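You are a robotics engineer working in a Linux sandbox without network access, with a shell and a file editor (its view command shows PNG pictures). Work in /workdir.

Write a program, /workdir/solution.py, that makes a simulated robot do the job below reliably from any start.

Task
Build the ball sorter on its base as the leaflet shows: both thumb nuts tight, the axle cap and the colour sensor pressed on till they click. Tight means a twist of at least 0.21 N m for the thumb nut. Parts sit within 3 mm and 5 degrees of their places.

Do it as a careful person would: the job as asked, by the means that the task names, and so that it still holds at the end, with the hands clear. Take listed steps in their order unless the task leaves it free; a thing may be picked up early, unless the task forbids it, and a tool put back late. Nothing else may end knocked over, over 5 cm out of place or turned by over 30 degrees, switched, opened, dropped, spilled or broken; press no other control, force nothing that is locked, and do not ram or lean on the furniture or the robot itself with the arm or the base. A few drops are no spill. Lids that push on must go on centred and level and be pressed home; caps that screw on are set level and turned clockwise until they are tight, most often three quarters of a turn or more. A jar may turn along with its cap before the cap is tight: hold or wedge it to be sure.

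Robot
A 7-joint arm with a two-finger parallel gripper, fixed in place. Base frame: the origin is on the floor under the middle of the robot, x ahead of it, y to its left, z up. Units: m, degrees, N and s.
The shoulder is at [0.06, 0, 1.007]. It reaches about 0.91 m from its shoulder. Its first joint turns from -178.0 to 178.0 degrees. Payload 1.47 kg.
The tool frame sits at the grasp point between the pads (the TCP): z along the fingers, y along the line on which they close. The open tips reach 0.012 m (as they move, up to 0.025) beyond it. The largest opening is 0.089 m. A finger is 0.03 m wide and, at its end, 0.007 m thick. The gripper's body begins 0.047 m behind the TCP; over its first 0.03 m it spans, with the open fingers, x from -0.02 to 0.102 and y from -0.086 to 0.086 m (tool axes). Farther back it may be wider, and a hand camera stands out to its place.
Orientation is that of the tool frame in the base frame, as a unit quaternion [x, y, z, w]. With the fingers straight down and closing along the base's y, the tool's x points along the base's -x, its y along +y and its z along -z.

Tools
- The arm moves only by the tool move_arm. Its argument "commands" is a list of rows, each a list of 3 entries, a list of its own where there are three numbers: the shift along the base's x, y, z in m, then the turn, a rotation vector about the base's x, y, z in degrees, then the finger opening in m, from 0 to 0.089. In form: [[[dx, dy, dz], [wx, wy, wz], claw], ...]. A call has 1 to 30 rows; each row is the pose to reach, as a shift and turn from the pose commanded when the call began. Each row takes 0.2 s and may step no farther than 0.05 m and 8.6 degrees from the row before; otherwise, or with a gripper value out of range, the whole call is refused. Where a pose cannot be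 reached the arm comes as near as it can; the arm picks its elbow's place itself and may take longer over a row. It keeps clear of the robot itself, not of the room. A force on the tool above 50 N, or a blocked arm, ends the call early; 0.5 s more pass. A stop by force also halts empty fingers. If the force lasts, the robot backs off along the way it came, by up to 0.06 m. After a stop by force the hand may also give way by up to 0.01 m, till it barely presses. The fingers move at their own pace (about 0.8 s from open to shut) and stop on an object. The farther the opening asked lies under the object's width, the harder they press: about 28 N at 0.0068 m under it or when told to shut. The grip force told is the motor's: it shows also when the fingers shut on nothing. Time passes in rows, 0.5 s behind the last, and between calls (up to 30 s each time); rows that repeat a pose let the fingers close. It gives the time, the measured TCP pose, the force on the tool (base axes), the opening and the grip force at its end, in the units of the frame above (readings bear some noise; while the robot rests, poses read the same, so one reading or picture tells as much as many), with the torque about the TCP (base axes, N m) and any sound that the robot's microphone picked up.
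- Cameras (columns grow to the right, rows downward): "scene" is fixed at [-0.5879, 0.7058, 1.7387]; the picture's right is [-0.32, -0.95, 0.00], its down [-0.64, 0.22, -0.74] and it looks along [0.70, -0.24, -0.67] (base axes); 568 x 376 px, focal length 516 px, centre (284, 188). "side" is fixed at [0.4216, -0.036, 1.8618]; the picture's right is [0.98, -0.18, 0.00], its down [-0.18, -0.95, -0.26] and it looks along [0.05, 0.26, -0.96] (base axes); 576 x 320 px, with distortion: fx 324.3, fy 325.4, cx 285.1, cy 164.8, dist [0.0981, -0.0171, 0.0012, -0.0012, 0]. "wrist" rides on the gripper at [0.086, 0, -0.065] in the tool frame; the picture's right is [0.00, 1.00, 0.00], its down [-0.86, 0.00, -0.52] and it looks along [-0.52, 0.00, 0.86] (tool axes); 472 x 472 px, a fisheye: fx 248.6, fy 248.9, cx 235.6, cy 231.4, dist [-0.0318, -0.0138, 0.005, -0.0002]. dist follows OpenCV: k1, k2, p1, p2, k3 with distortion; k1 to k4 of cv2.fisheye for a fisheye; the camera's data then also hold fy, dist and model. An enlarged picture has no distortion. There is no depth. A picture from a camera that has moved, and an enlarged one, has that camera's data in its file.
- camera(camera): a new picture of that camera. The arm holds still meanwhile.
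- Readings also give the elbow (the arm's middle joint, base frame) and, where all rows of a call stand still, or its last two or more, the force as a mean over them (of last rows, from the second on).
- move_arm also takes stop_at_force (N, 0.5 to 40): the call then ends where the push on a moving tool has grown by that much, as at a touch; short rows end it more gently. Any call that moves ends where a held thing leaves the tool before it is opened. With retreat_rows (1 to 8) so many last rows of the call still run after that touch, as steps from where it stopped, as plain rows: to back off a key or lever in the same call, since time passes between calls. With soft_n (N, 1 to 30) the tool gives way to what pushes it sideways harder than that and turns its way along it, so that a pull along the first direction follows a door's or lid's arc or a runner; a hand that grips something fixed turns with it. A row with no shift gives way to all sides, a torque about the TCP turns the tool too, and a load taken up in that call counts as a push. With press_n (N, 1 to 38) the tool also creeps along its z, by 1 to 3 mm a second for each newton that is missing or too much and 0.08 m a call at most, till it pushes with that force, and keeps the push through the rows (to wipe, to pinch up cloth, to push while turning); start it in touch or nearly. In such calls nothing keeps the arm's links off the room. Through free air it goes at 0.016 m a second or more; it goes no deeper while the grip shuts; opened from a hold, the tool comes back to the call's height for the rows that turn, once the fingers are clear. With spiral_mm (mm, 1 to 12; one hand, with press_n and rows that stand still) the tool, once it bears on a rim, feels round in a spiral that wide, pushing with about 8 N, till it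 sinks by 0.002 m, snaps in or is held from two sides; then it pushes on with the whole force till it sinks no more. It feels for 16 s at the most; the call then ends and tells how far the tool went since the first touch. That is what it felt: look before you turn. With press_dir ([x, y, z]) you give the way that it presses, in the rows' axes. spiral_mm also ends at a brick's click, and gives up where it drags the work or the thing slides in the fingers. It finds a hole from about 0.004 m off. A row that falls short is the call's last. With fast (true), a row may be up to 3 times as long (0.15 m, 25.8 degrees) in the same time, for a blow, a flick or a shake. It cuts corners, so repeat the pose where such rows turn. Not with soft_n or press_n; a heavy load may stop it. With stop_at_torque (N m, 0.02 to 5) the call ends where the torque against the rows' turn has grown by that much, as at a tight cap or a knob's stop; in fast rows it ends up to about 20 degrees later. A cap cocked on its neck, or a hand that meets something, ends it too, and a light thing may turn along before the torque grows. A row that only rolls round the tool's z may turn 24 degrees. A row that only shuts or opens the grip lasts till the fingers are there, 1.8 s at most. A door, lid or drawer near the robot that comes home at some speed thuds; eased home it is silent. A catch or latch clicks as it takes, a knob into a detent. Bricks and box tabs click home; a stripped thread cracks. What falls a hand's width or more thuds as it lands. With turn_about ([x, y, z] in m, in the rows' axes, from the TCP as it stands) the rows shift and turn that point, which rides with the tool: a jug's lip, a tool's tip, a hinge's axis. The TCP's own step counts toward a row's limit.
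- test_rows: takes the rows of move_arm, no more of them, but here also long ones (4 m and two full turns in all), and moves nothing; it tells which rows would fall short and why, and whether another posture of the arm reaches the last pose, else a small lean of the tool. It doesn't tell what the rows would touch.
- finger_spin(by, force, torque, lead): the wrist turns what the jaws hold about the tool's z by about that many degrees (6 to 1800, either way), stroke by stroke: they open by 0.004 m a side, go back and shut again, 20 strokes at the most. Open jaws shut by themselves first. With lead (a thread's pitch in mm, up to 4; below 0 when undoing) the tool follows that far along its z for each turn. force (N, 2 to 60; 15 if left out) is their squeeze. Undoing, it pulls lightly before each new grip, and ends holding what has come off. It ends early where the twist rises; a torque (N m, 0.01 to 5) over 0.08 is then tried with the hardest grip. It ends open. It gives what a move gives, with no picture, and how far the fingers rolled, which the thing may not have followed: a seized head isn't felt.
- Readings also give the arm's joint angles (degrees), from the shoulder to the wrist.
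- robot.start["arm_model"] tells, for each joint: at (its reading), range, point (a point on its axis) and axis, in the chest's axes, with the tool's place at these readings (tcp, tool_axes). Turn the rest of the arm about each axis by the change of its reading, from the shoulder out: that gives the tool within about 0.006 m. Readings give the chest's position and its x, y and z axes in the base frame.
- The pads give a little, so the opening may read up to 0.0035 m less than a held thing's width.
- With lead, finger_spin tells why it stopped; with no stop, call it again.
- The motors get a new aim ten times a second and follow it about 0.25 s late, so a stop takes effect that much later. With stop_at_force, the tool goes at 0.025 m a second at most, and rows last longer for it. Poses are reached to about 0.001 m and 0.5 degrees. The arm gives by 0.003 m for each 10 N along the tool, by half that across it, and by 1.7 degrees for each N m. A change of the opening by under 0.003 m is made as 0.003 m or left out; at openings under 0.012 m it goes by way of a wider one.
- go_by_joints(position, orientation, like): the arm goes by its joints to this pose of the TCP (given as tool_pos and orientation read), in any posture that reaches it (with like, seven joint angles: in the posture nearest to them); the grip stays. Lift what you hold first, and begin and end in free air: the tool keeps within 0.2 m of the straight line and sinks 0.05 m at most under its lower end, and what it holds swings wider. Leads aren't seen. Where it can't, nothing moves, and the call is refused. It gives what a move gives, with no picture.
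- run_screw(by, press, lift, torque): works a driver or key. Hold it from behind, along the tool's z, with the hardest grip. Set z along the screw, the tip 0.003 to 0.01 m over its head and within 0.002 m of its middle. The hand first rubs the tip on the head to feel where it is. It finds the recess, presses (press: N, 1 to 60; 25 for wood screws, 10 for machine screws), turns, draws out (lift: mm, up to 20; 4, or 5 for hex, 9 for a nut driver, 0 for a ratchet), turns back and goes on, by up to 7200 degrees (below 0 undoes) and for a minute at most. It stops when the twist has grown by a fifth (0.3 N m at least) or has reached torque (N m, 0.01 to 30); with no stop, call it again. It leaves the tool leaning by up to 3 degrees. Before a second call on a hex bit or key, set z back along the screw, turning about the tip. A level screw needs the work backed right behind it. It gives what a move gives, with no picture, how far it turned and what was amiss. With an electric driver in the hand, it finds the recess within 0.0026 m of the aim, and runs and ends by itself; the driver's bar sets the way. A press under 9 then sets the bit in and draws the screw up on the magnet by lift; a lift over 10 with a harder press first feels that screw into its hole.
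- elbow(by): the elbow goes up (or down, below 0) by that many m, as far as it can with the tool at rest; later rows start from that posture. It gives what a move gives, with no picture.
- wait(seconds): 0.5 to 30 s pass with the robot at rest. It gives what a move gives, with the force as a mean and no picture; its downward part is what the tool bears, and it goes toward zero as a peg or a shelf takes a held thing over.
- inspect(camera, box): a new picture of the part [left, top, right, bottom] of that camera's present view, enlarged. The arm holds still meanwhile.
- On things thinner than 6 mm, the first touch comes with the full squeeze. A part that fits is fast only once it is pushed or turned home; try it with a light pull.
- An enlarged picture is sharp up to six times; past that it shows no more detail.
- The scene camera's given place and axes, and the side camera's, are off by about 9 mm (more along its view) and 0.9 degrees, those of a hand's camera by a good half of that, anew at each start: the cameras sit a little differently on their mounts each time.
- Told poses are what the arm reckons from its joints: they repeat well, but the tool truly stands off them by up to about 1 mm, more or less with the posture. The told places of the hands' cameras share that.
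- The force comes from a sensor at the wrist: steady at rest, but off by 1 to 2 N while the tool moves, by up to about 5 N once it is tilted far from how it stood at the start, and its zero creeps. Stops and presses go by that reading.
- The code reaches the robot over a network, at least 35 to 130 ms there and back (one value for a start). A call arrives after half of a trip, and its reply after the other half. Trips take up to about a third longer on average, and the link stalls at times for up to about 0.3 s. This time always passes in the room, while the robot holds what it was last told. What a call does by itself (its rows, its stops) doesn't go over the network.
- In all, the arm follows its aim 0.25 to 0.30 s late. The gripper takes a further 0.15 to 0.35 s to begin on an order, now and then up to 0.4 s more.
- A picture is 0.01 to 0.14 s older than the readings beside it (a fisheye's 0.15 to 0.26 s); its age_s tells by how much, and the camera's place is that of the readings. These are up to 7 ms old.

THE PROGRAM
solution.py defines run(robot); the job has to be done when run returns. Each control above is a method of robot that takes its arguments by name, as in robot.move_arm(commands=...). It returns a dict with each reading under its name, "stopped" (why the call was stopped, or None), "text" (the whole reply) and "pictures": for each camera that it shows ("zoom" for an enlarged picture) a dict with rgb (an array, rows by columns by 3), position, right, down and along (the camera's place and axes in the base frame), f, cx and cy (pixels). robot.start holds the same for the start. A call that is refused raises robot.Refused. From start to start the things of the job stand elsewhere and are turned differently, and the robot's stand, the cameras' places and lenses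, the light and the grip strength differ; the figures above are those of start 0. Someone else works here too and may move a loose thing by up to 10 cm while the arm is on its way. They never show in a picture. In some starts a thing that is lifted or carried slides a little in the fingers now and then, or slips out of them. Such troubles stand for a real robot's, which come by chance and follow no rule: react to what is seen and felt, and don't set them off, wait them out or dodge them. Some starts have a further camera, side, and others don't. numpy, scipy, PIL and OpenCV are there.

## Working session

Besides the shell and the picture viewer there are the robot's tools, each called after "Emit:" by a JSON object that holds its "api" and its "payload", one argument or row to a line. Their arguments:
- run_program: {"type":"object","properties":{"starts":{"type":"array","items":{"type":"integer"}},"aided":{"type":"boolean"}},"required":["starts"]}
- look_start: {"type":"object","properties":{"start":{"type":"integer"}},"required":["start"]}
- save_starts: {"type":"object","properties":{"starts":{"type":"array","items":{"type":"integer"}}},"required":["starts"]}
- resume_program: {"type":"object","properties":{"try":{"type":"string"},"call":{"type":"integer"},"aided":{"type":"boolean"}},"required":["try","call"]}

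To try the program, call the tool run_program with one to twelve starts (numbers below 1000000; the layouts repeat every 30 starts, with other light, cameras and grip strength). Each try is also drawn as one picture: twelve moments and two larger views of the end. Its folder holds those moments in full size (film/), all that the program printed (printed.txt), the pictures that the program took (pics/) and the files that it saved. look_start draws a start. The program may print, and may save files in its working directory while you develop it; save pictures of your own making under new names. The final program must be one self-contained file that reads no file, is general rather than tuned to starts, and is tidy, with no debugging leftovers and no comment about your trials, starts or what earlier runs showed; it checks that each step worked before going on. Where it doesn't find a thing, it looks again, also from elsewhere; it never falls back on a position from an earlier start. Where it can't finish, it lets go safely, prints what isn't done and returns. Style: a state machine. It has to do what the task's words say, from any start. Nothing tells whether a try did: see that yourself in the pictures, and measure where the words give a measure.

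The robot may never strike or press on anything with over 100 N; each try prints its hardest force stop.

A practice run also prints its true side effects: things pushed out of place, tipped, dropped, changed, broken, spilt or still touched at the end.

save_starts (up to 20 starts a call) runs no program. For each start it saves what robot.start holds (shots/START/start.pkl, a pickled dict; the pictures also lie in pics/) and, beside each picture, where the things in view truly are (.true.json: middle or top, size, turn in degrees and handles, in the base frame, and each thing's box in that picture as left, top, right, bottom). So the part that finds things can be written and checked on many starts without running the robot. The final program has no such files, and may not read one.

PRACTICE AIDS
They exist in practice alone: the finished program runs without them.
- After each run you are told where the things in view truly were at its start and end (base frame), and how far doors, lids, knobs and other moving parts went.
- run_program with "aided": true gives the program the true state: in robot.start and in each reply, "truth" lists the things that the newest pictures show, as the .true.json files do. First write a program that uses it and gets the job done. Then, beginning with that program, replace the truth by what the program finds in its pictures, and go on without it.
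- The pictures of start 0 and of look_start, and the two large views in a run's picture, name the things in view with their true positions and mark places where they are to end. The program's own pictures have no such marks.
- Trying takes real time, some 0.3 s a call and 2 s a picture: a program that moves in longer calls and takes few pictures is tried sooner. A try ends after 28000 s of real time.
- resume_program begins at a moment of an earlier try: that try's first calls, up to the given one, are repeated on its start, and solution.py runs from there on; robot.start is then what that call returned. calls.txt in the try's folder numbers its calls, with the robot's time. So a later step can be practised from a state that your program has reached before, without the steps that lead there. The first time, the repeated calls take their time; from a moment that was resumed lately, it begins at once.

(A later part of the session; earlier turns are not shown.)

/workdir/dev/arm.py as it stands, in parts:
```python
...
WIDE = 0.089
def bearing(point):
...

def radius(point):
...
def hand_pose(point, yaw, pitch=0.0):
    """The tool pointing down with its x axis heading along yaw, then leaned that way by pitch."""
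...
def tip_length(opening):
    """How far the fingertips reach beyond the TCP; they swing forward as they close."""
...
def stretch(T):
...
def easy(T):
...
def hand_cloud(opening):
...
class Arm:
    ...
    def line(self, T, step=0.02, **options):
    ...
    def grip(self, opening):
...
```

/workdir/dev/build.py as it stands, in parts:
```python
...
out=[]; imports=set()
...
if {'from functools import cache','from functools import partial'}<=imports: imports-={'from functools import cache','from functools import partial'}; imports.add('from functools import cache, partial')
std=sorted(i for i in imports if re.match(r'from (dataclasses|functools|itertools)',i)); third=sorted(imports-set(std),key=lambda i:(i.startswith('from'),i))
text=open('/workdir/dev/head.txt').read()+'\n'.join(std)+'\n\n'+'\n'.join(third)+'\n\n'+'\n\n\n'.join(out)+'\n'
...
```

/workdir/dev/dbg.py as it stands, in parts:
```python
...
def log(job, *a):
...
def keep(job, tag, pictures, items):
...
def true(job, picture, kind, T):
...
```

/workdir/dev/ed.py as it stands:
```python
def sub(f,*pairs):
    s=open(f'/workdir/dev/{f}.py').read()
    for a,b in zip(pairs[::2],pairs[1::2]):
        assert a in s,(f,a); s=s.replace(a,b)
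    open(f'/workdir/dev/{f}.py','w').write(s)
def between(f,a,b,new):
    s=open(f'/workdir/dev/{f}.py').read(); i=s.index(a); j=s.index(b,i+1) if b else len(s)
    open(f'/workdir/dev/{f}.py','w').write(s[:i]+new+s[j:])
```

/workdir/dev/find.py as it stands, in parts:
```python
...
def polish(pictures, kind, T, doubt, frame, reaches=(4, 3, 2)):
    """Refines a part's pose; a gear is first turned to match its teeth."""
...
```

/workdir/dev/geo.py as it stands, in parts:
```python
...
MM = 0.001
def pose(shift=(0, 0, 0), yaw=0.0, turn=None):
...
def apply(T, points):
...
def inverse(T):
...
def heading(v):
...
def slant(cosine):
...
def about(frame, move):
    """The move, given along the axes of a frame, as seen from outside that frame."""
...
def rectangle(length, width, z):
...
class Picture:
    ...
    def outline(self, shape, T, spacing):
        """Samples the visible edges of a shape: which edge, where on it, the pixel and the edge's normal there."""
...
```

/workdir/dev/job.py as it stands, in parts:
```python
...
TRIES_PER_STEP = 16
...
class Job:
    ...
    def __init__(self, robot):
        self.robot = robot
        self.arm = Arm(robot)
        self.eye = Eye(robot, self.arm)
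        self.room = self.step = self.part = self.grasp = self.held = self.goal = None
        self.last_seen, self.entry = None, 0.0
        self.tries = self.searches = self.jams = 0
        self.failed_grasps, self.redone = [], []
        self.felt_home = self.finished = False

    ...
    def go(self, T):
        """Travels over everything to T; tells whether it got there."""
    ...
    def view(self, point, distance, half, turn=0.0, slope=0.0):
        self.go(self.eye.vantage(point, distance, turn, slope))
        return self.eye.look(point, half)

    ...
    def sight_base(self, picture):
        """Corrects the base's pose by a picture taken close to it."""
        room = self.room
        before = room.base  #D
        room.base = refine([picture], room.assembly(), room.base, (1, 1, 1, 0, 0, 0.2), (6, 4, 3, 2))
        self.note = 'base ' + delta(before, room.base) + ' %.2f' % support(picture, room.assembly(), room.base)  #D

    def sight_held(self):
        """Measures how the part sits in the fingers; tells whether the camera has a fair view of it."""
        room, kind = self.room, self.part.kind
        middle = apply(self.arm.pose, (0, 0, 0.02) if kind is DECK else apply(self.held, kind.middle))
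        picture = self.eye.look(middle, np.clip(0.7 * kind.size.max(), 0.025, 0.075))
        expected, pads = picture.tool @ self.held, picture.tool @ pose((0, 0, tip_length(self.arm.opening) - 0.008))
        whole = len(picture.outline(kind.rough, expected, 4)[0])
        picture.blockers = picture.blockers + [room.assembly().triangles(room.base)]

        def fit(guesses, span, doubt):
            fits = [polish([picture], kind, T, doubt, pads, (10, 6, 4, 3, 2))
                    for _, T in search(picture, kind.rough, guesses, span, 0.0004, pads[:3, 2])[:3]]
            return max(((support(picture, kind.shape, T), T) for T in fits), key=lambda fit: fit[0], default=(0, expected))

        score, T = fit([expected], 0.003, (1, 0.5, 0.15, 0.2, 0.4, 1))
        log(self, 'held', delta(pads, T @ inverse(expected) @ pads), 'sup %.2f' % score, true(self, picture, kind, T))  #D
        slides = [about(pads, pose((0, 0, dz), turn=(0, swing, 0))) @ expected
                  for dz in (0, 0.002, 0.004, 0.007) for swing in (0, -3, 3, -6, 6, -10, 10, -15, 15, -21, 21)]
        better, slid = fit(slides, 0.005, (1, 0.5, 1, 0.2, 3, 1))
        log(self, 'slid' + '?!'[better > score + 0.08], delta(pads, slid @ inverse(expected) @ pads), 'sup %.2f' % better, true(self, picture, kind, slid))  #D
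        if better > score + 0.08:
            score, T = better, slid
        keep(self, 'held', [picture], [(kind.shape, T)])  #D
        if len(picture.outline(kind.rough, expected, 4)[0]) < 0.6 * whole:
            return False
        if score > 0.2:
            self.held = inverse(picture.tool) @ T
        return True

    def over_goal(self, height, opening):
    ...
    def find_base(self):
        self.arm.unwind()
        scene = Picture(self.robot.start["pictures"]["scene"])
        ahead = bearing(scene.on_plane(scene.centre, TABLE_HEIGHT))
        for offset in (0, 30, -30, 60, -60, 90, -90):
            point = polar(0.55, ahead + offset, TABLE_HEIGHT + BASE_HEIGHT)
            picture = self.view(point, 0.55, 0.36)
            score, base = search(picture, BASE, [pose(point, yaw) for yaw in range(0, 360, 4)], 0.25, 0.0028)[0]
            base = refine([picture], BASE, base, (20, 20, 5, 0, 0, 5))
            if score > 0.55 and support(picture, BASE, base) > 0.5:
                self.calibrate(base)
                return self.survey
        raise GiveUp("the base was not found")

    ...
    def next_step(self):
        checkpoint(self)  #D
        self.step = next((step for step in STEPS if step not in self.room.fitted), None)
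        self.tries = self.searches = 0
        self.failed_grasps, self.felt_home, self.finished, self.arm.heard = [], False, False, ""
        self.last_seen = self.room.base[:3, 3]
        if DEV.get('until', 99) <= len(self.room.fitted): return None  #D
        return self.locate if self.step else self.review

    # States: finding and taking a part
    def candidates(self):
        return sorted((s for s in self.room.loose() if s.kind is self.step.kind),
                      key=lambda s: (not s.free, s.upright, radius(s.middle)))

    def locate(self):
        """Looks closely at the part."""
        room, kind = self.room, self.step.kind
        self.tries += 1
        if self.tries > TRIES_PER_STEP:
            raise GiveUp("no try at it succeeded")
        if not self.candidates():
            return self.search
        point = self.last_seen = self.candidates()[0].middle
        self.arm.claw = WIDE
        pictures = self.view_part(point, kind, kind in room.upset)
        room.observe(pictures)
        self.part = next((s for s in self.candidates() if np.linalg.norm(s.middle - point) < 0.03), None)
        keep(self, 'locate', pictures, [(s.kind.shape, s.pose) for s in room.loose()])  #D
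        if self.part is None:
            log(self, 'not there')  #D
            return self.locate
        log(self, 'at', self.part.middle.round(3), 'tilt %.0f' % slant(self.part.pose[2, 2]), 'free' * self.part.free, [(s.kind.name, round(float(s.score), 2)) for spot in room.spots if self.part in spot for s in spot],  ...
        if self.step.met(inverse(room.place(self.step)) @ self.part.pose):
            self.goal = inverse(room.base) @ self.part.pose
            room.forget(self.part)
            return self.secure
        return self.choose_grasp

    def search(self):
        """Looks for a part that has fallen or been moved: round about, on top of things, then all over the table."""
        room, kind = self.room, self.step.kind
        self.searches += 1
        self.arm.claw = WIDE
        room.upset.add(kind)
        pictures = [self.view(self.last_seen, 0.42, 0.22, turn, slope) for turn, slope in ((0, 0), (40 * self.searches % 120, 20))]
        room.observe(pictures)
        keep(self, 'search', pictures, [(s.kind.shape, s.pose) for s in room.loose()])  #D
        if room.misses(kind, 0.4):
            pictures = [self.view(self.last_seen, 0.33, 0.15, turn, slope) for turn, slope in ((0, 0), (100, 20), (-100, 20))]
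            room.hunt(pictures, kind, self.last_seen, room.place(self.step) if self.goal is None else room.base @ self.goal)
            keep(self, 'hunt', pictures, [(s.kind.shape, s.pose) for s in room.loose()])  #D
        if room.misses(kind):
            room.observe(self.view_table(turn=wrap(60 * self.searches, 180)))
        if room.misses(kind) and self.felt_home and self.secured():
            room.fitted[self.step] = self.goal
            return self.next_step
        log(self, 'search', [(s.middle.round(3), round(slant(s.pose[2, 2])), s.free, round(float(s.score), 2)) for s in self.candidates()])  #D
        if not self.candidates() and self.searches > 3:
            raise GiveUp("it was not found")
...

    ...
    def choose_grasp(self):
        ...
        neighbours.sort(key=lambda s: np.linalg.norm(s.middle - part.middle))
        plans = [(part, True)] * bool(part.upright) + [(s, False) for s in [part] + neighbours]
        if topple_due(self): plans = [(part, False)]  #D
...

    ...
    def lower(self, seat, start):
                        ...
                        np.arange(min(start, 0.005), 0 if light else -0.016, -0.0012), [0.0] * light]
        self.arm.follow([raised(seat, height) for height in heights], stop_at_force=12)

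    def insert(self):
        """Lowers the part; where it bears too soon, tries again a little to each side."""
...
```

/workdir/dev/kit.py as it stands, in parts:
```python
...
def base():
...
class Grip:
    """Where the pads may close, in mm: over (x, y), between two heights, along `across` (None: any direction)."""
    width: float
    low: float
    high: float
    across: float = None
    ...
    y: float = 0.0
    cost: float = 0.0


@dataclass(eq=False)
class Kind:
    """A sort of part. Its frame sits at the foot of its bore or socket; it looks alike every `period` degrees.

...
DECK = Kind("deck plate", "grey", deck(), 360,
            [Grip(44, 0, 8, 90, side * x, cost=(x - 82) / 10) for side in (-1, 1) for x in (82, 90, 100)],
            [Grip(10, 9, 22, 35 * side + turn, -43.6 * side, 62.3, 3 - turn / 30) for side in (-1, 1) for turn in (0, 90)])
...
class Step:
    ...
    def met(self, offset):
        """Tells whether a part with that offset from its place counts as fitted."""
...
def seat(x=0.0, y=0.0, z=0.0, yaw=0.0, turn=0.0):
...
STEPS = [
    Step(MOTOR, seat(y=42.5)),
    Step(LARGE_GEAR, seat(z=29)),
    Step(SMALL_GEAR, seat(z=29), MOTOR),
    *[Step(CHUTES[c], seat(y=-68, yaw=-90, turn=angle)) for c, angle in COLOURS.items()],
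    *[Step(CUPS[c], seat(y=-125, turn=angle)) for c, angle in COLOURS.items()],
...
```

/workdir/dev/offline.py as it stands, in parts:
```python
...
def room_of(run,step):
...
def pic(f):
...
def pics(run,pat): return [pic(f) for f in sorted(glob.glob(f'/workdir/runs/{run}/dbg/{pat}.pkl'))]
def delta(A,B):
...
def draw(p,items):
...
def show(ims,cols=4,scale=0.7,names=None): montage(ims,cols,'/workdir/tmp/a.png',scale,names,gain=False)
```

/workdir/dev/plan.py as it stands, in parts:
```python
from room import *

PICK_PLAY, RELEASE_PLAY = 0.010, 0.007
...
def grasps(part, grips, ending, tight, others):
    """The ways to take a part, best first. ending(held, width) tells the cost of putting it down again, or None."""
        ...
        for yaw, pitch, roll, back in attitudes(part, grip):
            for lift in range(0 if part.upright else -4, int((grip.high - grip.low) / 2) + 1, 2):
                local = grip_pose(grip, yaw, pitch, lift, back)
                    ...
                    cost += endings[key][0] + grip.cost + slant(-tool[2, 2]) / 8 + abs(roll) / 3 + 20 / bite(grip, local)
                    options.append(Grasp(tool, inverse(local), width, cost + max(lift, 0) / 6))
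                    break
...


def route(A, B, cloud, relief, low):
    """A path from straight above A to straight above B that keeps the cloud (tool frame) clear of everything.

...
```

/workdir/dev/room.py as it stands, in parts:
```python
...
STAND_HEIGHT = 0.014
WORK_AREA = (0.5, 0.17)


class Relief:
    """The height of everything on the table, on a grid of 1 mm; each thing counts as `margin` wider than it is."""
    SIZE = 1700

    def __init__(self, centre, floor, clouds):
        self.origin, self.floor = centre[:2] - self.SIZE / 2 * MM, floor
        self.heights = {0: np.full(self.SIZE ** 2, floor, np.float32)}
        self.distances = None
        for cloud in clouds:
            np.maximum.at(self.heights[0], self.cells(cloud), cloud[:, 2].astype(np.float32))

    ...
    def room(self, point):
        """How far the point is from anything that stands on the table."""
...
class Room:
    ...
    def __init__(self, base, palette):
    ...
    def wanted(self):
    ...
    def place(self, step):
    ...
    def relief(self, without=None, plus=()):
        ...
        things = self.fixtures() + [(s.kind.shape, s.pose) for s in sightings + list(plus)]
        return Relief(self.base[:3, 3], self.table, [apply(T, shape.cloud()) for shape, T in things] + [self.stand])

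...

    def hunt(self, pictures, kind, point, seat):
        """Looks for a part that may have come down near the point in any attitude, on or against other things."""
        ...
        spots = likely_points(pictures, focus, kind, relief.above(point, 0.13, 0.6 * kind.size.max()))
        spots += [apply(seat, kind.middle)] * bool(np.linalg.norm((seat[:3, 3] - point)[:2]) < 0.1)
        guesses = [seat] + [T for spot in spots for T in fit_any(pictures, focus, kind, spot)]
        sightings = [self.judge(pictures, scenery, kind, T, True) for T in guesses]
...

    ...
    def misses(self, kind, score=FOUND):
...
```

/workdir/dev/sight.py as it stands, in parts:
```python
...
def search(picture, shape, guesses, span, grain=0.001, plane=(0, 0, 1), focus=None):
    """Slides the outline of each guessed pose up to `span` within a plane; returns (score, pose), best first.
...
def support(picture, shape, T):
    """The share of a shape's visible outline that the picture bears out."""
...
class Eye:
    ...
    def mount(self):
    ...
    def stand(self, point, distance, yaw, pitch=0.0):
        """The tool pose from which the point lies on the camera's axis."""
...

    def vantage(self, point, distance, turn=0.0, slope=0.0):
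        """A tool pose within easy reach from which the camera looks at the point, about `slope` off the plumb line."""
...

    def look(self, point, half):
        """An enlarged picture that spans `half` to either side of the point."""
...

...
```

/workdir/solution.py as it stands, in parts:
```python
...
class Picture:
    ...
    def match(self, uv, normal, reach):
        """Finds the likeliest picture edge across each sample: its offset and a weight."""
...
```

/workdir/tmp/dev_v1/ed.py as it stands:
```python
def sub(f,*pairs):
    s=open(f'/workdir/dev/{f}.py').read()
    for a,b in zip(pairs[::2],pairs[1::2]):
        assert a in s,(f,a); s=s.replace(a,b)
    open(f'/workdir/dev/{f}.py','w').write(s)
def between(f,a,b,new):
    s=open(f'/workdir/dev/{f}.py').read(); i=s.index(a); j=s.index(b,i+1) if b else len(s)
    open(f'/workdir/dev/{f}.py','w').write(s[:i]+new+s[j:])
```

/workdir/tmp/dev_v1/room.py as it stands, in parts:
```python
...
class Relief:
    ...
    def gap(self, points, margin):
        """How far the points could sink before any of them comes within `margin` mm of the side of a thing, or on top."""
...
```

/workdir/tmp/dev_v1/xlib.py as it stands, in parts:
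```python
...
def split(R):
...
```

View /workdir/tmp/a.png

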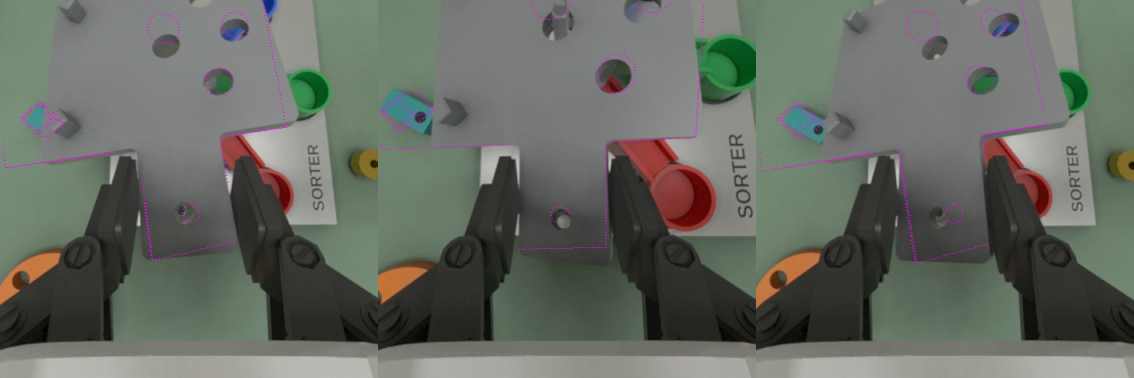

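```bash
cd /workdir && cat > tmp/w1.py <<'E'
import sys; sys.path.insert(0,'dev')
from offline import *
P=pics('022_start11','*deckplate_held')
held=P[0].info['held']
ims=[]
for p in P:
    kind=DECK; op=p.info['opening']
    expected=p.tool@held; pads=p.tool@pose((0,0,tip_length(op)-0.008))
    def fit(guesses, span, doubt, grain=0.0004, n=3, reaches=(10, 6, 4, 3, 2)):
        fits = [polish([p], kind, polish([p], kind, T, doubt, pads, reaches), doubt, pads, reaches)
                for _, T in search(p, kind.rough, guesses, span, grain, pads[:3, 2])[:n]]
        return max(((support(p, kind.shape, T), T) for T in fits), key=lambda fit: fit[0], default=(0, expected))
    t=time.time()
    G=[about(pads, pose((0,0,dz),turn=(0,swing,0)))@expected@about(pose(kind.middle*(1,0,0.35)),pose(turn=(roll,0,0))) for dz in (0,0.005,0.01) for swing in range(-48,49,6) for roll in range(-24,25,6)]
    s,T=fit(G,0.014,(3,2,3,4,4,3),0.0008,8)
    print(p.name,'%.2f'%s,delta(pads,T@inverse(expected)@pads),delta(expected,T),'tilt %.0f'%slant(T[2,2]),time.time()-t)
    ims.append(draw(p,[(kind.shape,T)]))
show(ims,3,0.8)
E
OMP_NUM_THREADS=1 python3 tmp/w1.py
```

```text
079_deckplate_held 0.69 (5.0 -4.2 6.2 | -4.4 -12.8 -12.9) (2.0 8.7 -19.3 | -11.7 12.8 7.1) tilt 17 3.7551043033599854
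081_deckplate_held 0.55 (5.5 -4.3 -0.1 | -15.5 0.1 -13.5) (4.2 -0.6 4.6 | -20.5 -0.1 0.4) tilt 18 2.979001760482788
082_deckplate_held 0.70 (5.6 -5.1 4.1 | -16.4 -14.9 -18.7) (0.5 -0.8 -18.5 | -24.6 14.9 3.8) tilt 29 3.333165407180786
```

View /workdir/tmp/a.png

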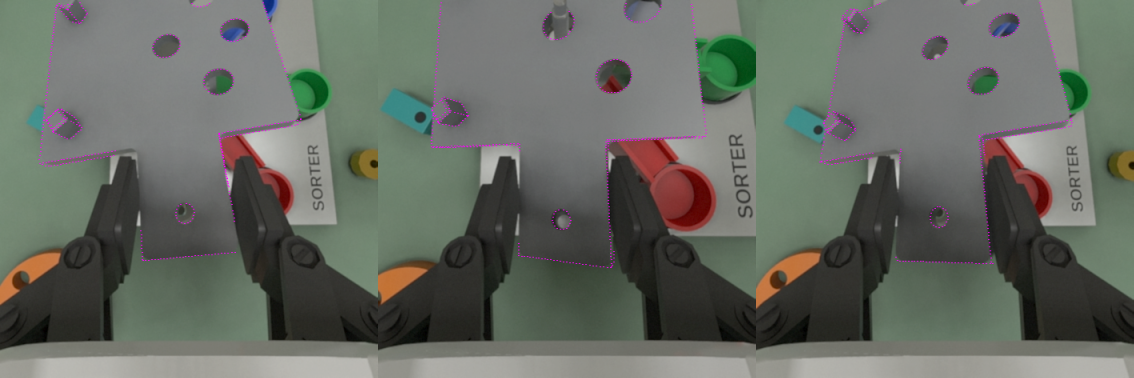

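```bash
cd /workdir && cat > tmp/e1.py <<'E'
import sys; sys.path.insert(0,'dev')
from ed import *
# held part
s=open('dev/find.py').read()
s+='''

def find_held(picture, kind, expected, pads):
    """Where a part sits between the pads: as expected, slid a little, or swung right round. Returns (support, pose)."""
    def fit(lengths, swings, rolls, span, doubt):
        level = hand_pose(pads[:3, 3], heading(pads[:, 1]) + 90)
        guesses = [about(pads, pose((0, 0, dz), turn=(0, swing, 0))) @ about(level, pose(turn=(roll, 0, 0))) @ expected
                   for dz in lengths for swing in swings for roll in rolls]
        fits = [T for _, T in search(picture, kind.rough, guesses, span, 0.0004 + 0.0004 * (span > 0.01), pads[:3, 2])]
        fits = fits[:3 + len(guesses) // 100]
        for _ in range(1 + (span > 0.01)):
            fits = [polish([picture], kind, T, doubt, pads, (10, 6, 4, 3, 2)) for T in fits]
        return max(((support(picture, kind.shape, T), T) for T in fits), key=lambda fit: fit[0], default=(0, expected))

    best = fit([0], [0], [0], 0.003, (1, 0.5, 0.15, 0.2, 0.4, 1))
    slid = fit((0, 0.002, 0.004, 0.007), (0, -3, 3, -6, 6, -10, 10, -15, 15, -21, 21), [0], 0.005, (1, 0.5, 1, 0.2, 3, 1))
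    picture.stages = [best, slid]  #D
    best = slid if slid[0] > best[0] + 0.08 else best
    if best[0] < 0.45:
        swung = fit((0, 0.005, 0.01), range(-48, 49, 6), range(-24, 25, 6), 0.014, (3, 2, 3, 4, 4, 3))
        picture.stages.append(swung)  #D
        best = swung if swung[0] > best[0] + 0.15 else best
    return best
'''
open('dev/find.py','w').write(s)
E
python3 tmp/e1.py; cat > tmp/w2.py <<'E'
import sys,re; sys.path.insert(0,'dev')
from offline import *
K={s.kind.name.replace(' ',''):s.kind for s in STEPS}
for f in sorted(glob.glob('runs/02[0-2]*/dbg/*_held.pkl')):
    p=pic(f); kind=K[p.name.split('_')[1]]
    if support(p,kind.shape,p.info['poses'][0])>0.47: continue
    expected=p.tool@p.info['held']; pads=p.tool@pose((0,0,tip_length(p.info['opening'])-0.008))
    t=time.time(); s,T=find_held(p,kind,expected,pads)
    print(f.split('/')[1],p.name,' '.join('%.2f'%a for a,_ in p.stages),'->%.2f'%s,delta(pads,T@inverse(expected)@pads),len(p.outline(kind.shape,expected,4)[0]),'%.0fs'%(time.time()-t))
E
OMP_NUM_THREADS=1 python3 tmp/w2.py
```

```text
020_start10 096_axlecap_held 0.65 0.65 ->0.65 (-1.5 0.4 0.0 | -0.0 0.0 -0.0) 24 0s
020_start10 098_axlecap_held 0.49 0.49 ->0.49 (0.8 0.0 0.0 | -0.0 0.0 -0.0) 26 0s
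020_start26 096_axlecap_held 0.61 0.74 ->0.74 (-0.9 -0.1 1.9 | 0.0 2.9 0.0) 24 0s
020_start28 035_bluechute_held 0.47 0.68 ->0.68 (-0.9 0.7 3.4 | 0.0 3.5 0.1) 285 0s
020_start28 148_feedtube_held 0.32 0.37 0.67 ->0.67 (-1.8 0.6 -0.4 | 0.2 -2.6 -4.6) 208 1s
020_start7 009_largegear_held 0.45 0.36 ->0.45 (-0.4 0.5 -0.0 | 0.0 -0.0 -0.1) 363 1s
020_start7 015_smallgear_held 0.39 0.41 0.21 ->0.39 (-0.0 0.3 0.0 | 0.0 -0.0 2.8) 135 2s
020_start7 027_greenchute_held 0.31 0.36 0.24 ->0.31 (-1.4 0.7 -0.0 | 0.0 -0.1 0.1) 172 1s
020_start7 112_coloursensor_held 0.45 0.51 0.75 ->0.75 (-0.4 1.7 0.9 | 12.6 -0.2 0.6) 101 1s
022_start11 015_smallgear_held 0.45 0.51 ->0.45 (0.2 -0.2 -0.1 | 0.0 -0.0 -0.6) 514 1s
022_start11 079_deckplate_held 0.09 0.12 0.69 ->0.69 (5.0 -4.2 6.2 | -4.4 -12.8 -12.9) 425 4s
022_start11 081_deckplate_held 0.18 0.22 0.56 ->0.56 (5.5 -4.3 -0.1 | -15.5 0.1 -13.5) 402 3s
022_start11 082_deckplate_held 0.09 0.15 0.70 ->0.70 (5.6 -5.1 4.1 | -16.4 -14.9 -18.7) 407 4s
022_start9 123_feedtube_held 0.18 0.34 0.76 ->0.76 (3.4 0.2 7.7 | -0.6 -25.9 0.2) 328 3s
```

```bash
cd /workdir && sed -i 's/if best\[0\] < 0.45:/if best[0] < 0.6:/' dev/find.py && cat > tmp/w2.py <<'E'
import sys,re; sys.path.insert(0,'dev')
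from offline import *
K={s.kind.name.replace(' ',''):s.kind for s in STEPS}
n=0
for f in sorted(glob.glob('runs/02[0-2]*/dbg/*_held.pkl')):
    p=pic(f); kind=K[p.name.split('_')[1]]
    if not 0.47<support(p,kind.shape,p.info['poses'][0])<0.62: continue
    expected=p.tool@p.info['held']; pads=p.tool@pose((0,0,tip_length(p.info['opening'])-0.008))
    t=time.time(); s,T=find_held(p,kind,expected,pads); n+=1
    if len(p.stages)>2 and p.stages[2][0]>p.stages[0][0]+0.07: print(f.split('/')[1],p.name,' '.join('%.2f'%a for a,_ in p.stages),'->%.2f'%s,delta(pads,p.stages[2][1]@inverse(expected)@pads),len(p.outline(kind.shape,expected,4)[0]),'%.0fs'%(time.time()-t))
print(n)
E
OMP_NUM_THREADS=1 python3 tmp/w2.py
```

```text
020_start13 116_axlecap_held 0.46 0.55 0.75 ->0.75 (2.9 -0.0 -1.7 | 0.1 -5.4 -0.1) 24 1s
020_start7 074_deckplate_held 0.51 0.60 0.64 ->0.60 (-0.2 0.5 0.9 | 0.8 0.1 -0.2) 411 2s
022_start11 022_redchute_held 0.48 0.53 0.67 ->0.67 (-2.1 -0.2 -1.0 | 0.4 0.5 -0.4) 266 2s
022_start15 015_smallgear_held 0.57 0.62 0.64 ->0.57 (0.5 0.6 -0.8 | -0.5 0.1 0.1) 521 4s
63
```

```bash
cd /workdir && grep "red chute" runs/022_start11/log.txt | cut -c1-170
```

```text
  259 red chute: at [0.363 0.748 0.769] tilt 0  [('red chute', 0.69)] TRUE d [-0.6, 2.1, 0.2] tilt 0
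  259 red chute: grasp red chute direct w 24 cost 10.6 lean 26 roll 140
  269 red chute: pre (0.7 1.4 0.0 | 0.0 0.0 0.0) sup 0.71 J [56.2, 65.2, 30.1, 49.0, -43.6, 48.9, -125.0]
  286 red chute: held (-3.4 -0.4 0.0 | 0.1 0.1 -0.4) sup 0.47 TRUE d [2.0, 0.5, 0.0] tilt 1
  286 red chute: slid! (-1.9 -0.2 -1.6 | 0.2 0.3 -0.3) sup 0.74 TRUE d [-0.1, 0.8, -0.8] tilt 1
  287 red chute: held (-3.3 -0.3 0.0 | 0.1 0.3 -0.5) sup 0.48 TRUE d [2.2, 0.7, 0.1] tilt 1
  287 red chute: slid? (-0.1 -0.1 1.2 | 0.0 5.5 -0.5) sup 0.53 TRUE d [-1.4, 1.2, 2.3] tilt 1
  293 red chute: insert entry 15.0 (-0.4 -0.4 -0.2 | -0.2 -0.4 0.1) F [-1.3, 1.0, 1.2] stopped in row 20: t base (-0.5 0.2 -0.2 | 0.0 0.0 -0.0) 0.64
  296 red chute: verify (-0.4 0.3 0.0 | 0.0 0.0 -0.5) sup 0.68 TRUE d [0.5, -0.1, -0.7] tilt 0
```

```bash
cd /workdir && cat > tmp/e2.py <<'E'
import sys; sys.path.insert(0,'dev')
from ed import *
sub('room','WORK_AREA = (0.5, 0.17)','WORK_AREA = (0.5, 0.17)\nROOM_CORNER, WALL_HEIGHT = (0.6, 0.44), 1.5',
 '''    def __init__(self, centre, floor, clouds):
        self.origin, self.floor = centre[:2] - self.SIZE / 2 * MM, floor
        self.heights = {0: np.full(self.SIZE ** 2, floor, np.float32)}
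        self.distances = None
''','''    def __init__(self, base, floor, clouds):
        self.origin, self.floor = base[:2, 3] - self.SIZE / 2 * MM, floor
        heights = np.full((self.SIZE, self.SIZE), WALL_HEIGHT, np.float32)
        indoors = apply(base, rectangle(4, 4, 0) + (*ROOM_CORNER, 0) - (2, 2, 0))
        cv2.fillConvexPoly(heights, ((indoors[:, :2] - self.origin) / MM).astype(np.int32)[:, ::-1].copy(), floor)
        self.heights, self.distances = {0: heights.ravel()}, None
''',
 '"""The height of everything on the table, on a grid of 1 mm; each thing counts as `margin` wider than it is."""',
 '"""The height of the things on the table and of the two walls at its back and its right end, on a grid of 1 mm."""',
 'Relief(self.base[:3, 3], self.table,','Relief(self.base, self.table,',
 '''        spots += [apply(seat, kind.middle)] * bool(np.linalg.norm((seat[:3, 3] - point)[:2]) < 0.1)
        guesses = [seat] + [T''','''        spots += [apply(T, kind.middle) for T in seats if np.linalg.norm((T[:3, 3] - point)[:2]) < 0.1]
        guesses = seats + [T''','def hunt(self, pictures, kind, point, seat):','def hunt(self, pictures, kind, point, seats):')
between('sight','    def vantage(','    def look(','''    def vantage(self, point, distance, turn, slope, allowed):
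        """A tool pose within easy reach from which the camera looks at the point, about `slope` off the plumb line."""
        plumb = np.degrees(np.arctan2(-self.mount[0, 2], self.mount[2, 2]))
        poses = [self.stand(point, distance * farther, bearing(point) + turn * share, plumb - slope + lean)
                 for farther in (1, 1.2, 1.4) for share in (1, 0.6, 0.3, 0) for lean in sorted(range(-50, 36, 5), key=abs)]
        best = next((T for T in poses if easy(T) and allowed(T)), None)
        return min(poses, key=lambda T: (not allowed(T), stretch(T))) if best is None else best

''')
sub('kit','''    """Where the pads may close, in mm: over (x, y), between two heights, along `across` (None: any direction)."""''',
 '''    """Where the pads may close, in mm: over (x, y), between two heights, along `across` (None: any direction).

    A leaning hand reaches up to `under` below the lower height, so that more than a corner of each pad bears.
    """''','    cost: float = 0.0\n\n\n@dataclass(eq=False)\nclass Kind','    cost: float = 0.0\n    under: float = 0.0\n\n\n@dataclass(eq=False)\nclass Kind',
 'cost=(x - 82) / 10)','cost=(x - 82) / 10, under=12)')
sub('plan','''            for lift in range(0 if part.upright else -4, int((grip.high - grip.low) / 2) + 1, 2):''',
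 '''            deepest = -round(grip.under * min(abs(pitch) / 40, 1))
            for lift in range(deepest if part.upright else -4, int((grip.high - grip.low) / 2) + 1, 2):''',
 'cost + max(lift, 0) / 6))','cost + max(lift - deepest, 0) / (3 if grip.under else 6)))',
 'from room import *\n','from copy import copy\nfrom functools import partial\nfrom room import *\n',
 '''def route(A,''','''def hemmed_in(room):
    """The loose parts that the hand could not get at once the sorter has grown as far as their step."""
    future, found = copy(room), []
    future.fitted, future.spots = dict(room.fitted), []
    for step in (step for step in STEPS if step not in room.fitted):
        kind, relief = step.kind, future.relief()
        for part in (s for s in room.loose() if s.kind is kind and np.linalg.norm(s.middle - room.base[:3, 3]) < 0.28):
            options = grasps(part, [*kind.grips, *kind.spare], partial(laying, kind), relief, relief)
            if all(relief.gap(apply(g.tool, hand_cloud(round(g.width + PICK_PLAY, 3))), 6) < 0 for g in options):
                found.append(part)
        future.fitted[step] = inverse(room.base) @ future.place(step)
    return found


def route(A,''')
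sub('job','''        self.go(self.eye.vantage(point, distance, turn, slope))
''','''        relief = self.room and self.room.relief()
        self.go(self.eye.vantage(point, distance, turn, slope,
                                 lambda T: not relief or relief.gap(apply(T, hand_cloud(WIDE)), 25) > 0.015))
''','(0, 30, -30, 60, -60, 90, -90)','(0, 25, -25, 50, -40)',
'self.failed_grasps, self.redone = [], []','self.failed_grasps, self.hemmed, self.redone = [], [], []',
'''        self.last_seen = self.room.base[:3, 3]
''','''        self.last_seen = self.room.base[:3, 3]
        self.hemmed = hemmed_in(self.room) if self.step and self.step.kind is DECK else []
        if self.hemmed: log(self, 'hemmed', [s.kind.name for s in self.hemmed])  #D
''',
'''        return sorted((s for s in self.room.loose() if s.kind is self.step.kind),
                      key=lambda s: (not s.free, s.upright, radius(s.middle)))
''','''        """The parts to deal with: first any that this step would hem in, then those that it calls for."""
        loose = sorted(self.room.loose(), key=lambda s: (not s.free, s.upright, radius(s.middle)))
        early = [s for s in loose if s.kind is not self.step.kind and any(map(s.overlaps, self.hemmed))]
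        return early * (self.tries < TRIES_PER_STEP / 2) + [s for s in loose if s.kind is self.step.kind]
''',
'''        room, kind = self.room, self.step.kind
        self.tries += 1
        if self.tries > TRIES''','''        room = self.room
        self.tries += 1
        if self.tries > TRIES''',
'''        point = self.last_seen = self.candidates()[0].middle
''','''        kind, point = self.candidates()[0].kind, self.candidates()[0].middle
        self.last_seen = point
''',
'if self.step.met(inverse(room.place(self.step)) @ self.part.pose):','if self.part.kind is self.step.kind and self.step.met(inverse(room.place(self.step)) @ self.part.pose):',
'plans = [(part, True)] * bool(part.upright) +','plans = [(part, True)] * bool(part.upright and part.kind is self.step.kind) +',
'''        if room.misses(kind, 0.4):
''','''        lost = [other for other in dict.fromkeys(room.wanted()) if other in room.upset and room.misses(other, 0.4)]
        if lost:
''',
'''            room.hunt(pictures, kind, self.last_seen, room.place(self.step) if self.goal is None else room.base @ self.goal)
''','''            seats = [room.place(self.step) if self.goal is None else room.base @ self.goal]
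            for other in lost:
                room.hunt(pictures, other, self.last_seen, seats * (other is kind))
''',
'for height in heights], stop_at_force=12)','for height in heights], stop_at_force=7 if self.step.kind is DECK else 12)')
between('job','''
        def fit(guesses, span, doubt):''','''        keep(self, 'held',''','''        score, T = find_held(picture, kind, expected, pads)
        log(self, 'held', delta(pads, T @ inverse(expected) @ pads), 'sup', ' '.join('%.2f' % a for a, _ in picture.stages), true(self, picture, kind, T))  #D
''')
sub('job','''        """Measures how the part sits in the fingers; tells whether the camera has a fair view of it."""''',
'''        """Measures how the part sits in the fingers; tells whether it could."""''',
'''        if len(picture.outline(kind.rough, expected, 4)[0]) < 0.6 * whole:
            return False
        if score > 0.2:
            self.held = inverse(picture.tool) @ T
        return True
''','''        if len(picture.outline(kind.rough, expected, 4)[0]) < 0.6 * whole or score < 0.2:
            return False
        self.held = inverse(picture.tool) @ T
        return True
''')
sub('build',"(dataclasses|functools|itertools)","(copy|dataclasses|functools|itertools)")
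E
python3 tmp/e2.py; grep -n "seat" tmp/h1.py; cat > tmp/w3.py <<'E'
import sys; sys.path.insert(0,'dev')
from offline import *
for f in sorted(glob.glob('runs/02[0-2]*/state11.pkl')):
    run=f.split('/')[1]; r=room_of(run,11); t=time.time()
    H=hemmed_in(r); out=''
    for h in H:
        G=grasps(h,[*h.kind.grips,*h.kind.spare],partial(laying,h.kind),r.relief(h,[h]),r.relief(h))
        out+=' %s now %d %s'%(h.kind.name,len(G),G and '%.1f'%G[0].cost)
    d=next(s for s in r.loose() if s.kind is DECK); o=r.relief(d)
    G=grasps(d,DECK.grips,partial(placing,DECK,r.place(STEPS[11]),relief=o),r.relief(d,[d]),o)
    g=G[0] if G else None
    print(run,out,'%.0fs'%(time.time()-t), g and 'deck cost %.1f lean %.0f lowest %.1f x %.0f'%(g.cost,slant(g.held[2,2]*-1),apply(inverse(g.held),hand_cloud(0.044))[:,2].min()*1000,inverse(g.held)[0,3]*1000))
E
OMP_NUM_THREADS=1 python3 tmp/w3.py
```

```text
020_start10  6s deck cost 3.7 lean 0 lowest -0.0 x 82
020_start13  7s deck cost 3.0 lean 0 lowest -0.0 x -82
020_start2  4s deck cost 10.8 lean 16 lowest -5.3 x -93
020_start26  5s None
020_start28  6s deck cost 8.1 lean 24 lowest -5.4 x -95
020_start7  5s deck cost 6.9 lean 24 lowest -7.4 x -95
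022_start10  5s deck cost 3.7 lean 0 lowest -0.0 x 82
022_start11  5s deck cost 7.7 lean 24 lowest -7.4 x -95
022_start15  5s deck cost 7.4 lean 24 lowest -5.4 x -87
022_start3  colour sensor now 144 2.6 5s deck cost 6.7 lean 16 lowest -5.3 x -93
022_start9  5s deck cost 7.0 lean 8 lowest -0.1 x 92
```

```bash
cd /workdir && python3 dev/build.py && python3 -c "
import ast;ast.parse(open('solution.py').read())" && python3 -m pyflakes solution.py 2>/dev/null | head; cat > tmp/sum.py <<'E'
import sys,re,glob,os
for d in sorted(glob.glob('/workdir/runs/%s*'%sys.argv[1]),key=lambda d:(d.split('_')[0],int(d.split('start')[-1]))):
    if not os.path.exists(d+'/log.txt'): continue
    L=open(d+'/log.txt').read().split('\n'); out=[]
    for l in L:
        m=re.match(r'\s*(\d+) +(.*?): (DROPPED|search|not there|no grasp|blocked|wrong width|laid|go failed|spiral|probe|hemmed|unwind|twist)',l)
        if m:
            k=m[2].split()[-1][:6] if m[2].split() else ''
            if out and out[-1][0]==k: out[-1][1].append(m[3].split()[0][:5])
            else: out.append((k,[m[3].split()[0][:5]],m[1]))
        if 'leant' in l or 'thud' in l or 'crack' in l: out.append(('!',[l.strip()[:60]],''))
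    end=[l for l in L if 'report end' in l]
    print(d.split('/')[-1],L[-2][:5],' '.join('%s@%s[%s]'%(k,t,','.join(v)) for k,v,t in out)[:700],'|',end[-1].split('report end')[1][:250] if end else ('reviewed' if any(' review ' in l for l in L) else 'NO END'))
E
python3 tmp/sum.py 022 | cut -c1-400
```

```text
022_start3  1826 motor@142[not,probe] gear@193[unwin] chute@298[laid,laid] cup@522[unwin] plate@670[probe,searc,probe,probe,probe,probe,probe] nut@1013[probe] sensor@1315[no,no,no,no,no,no,no,no,no,no,no,no,no,no,no,no] | NO END
022_start9  1348 @21[go] motor@139[not,probe] nut@610[unwin,probe] cap@1091[probe] sensor@1168[laid,unwin] tube@1269[laid] | reviewed
022_start10  1342 motor@159[probe] chute@310[laid] cup@459[probe] !@[1302    ! the wrist leant on something, up to 47 N / hardest] hopper@1302[go,go,unwin] | reviewed
022_start11   998 @27[unwin] motor@154[probe,probe,probe,probe,probe] cup@453[block,not] plate@643[probe,probe,probe,probe,probe,probe,spira,probe,probe,probe,probe,probe,probe,DROPP,go,searc,go,unwin,searc,searc,go,searc] | NO END
022_start13   755 @80[unwin] motor@169[probe] chute@306[unwin,DROPP] !@[417    ! the wrist leant on something, up to 9 N] !@[418    ! the wrist leant on something, up to 26 N] !@[419    ! the wrist leant on something, up to 64 N / hardest ] chute@419[go,unwin] !@[422    ! the wrist leant on something, up to 12 N / hardest ] chute@451[searc,searc,searc] !@[698    ! the wrist leant on something, up 
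022_start15  1382 @27[unwin] motor@163[probe] chute@298[unwin,probe,probe,probe,probe,probe] pillar@514[unwin] plate@627[probe] nut@639[unwin,not] sensor@1229[probe] hopper@1348[searc] | reviewed
```

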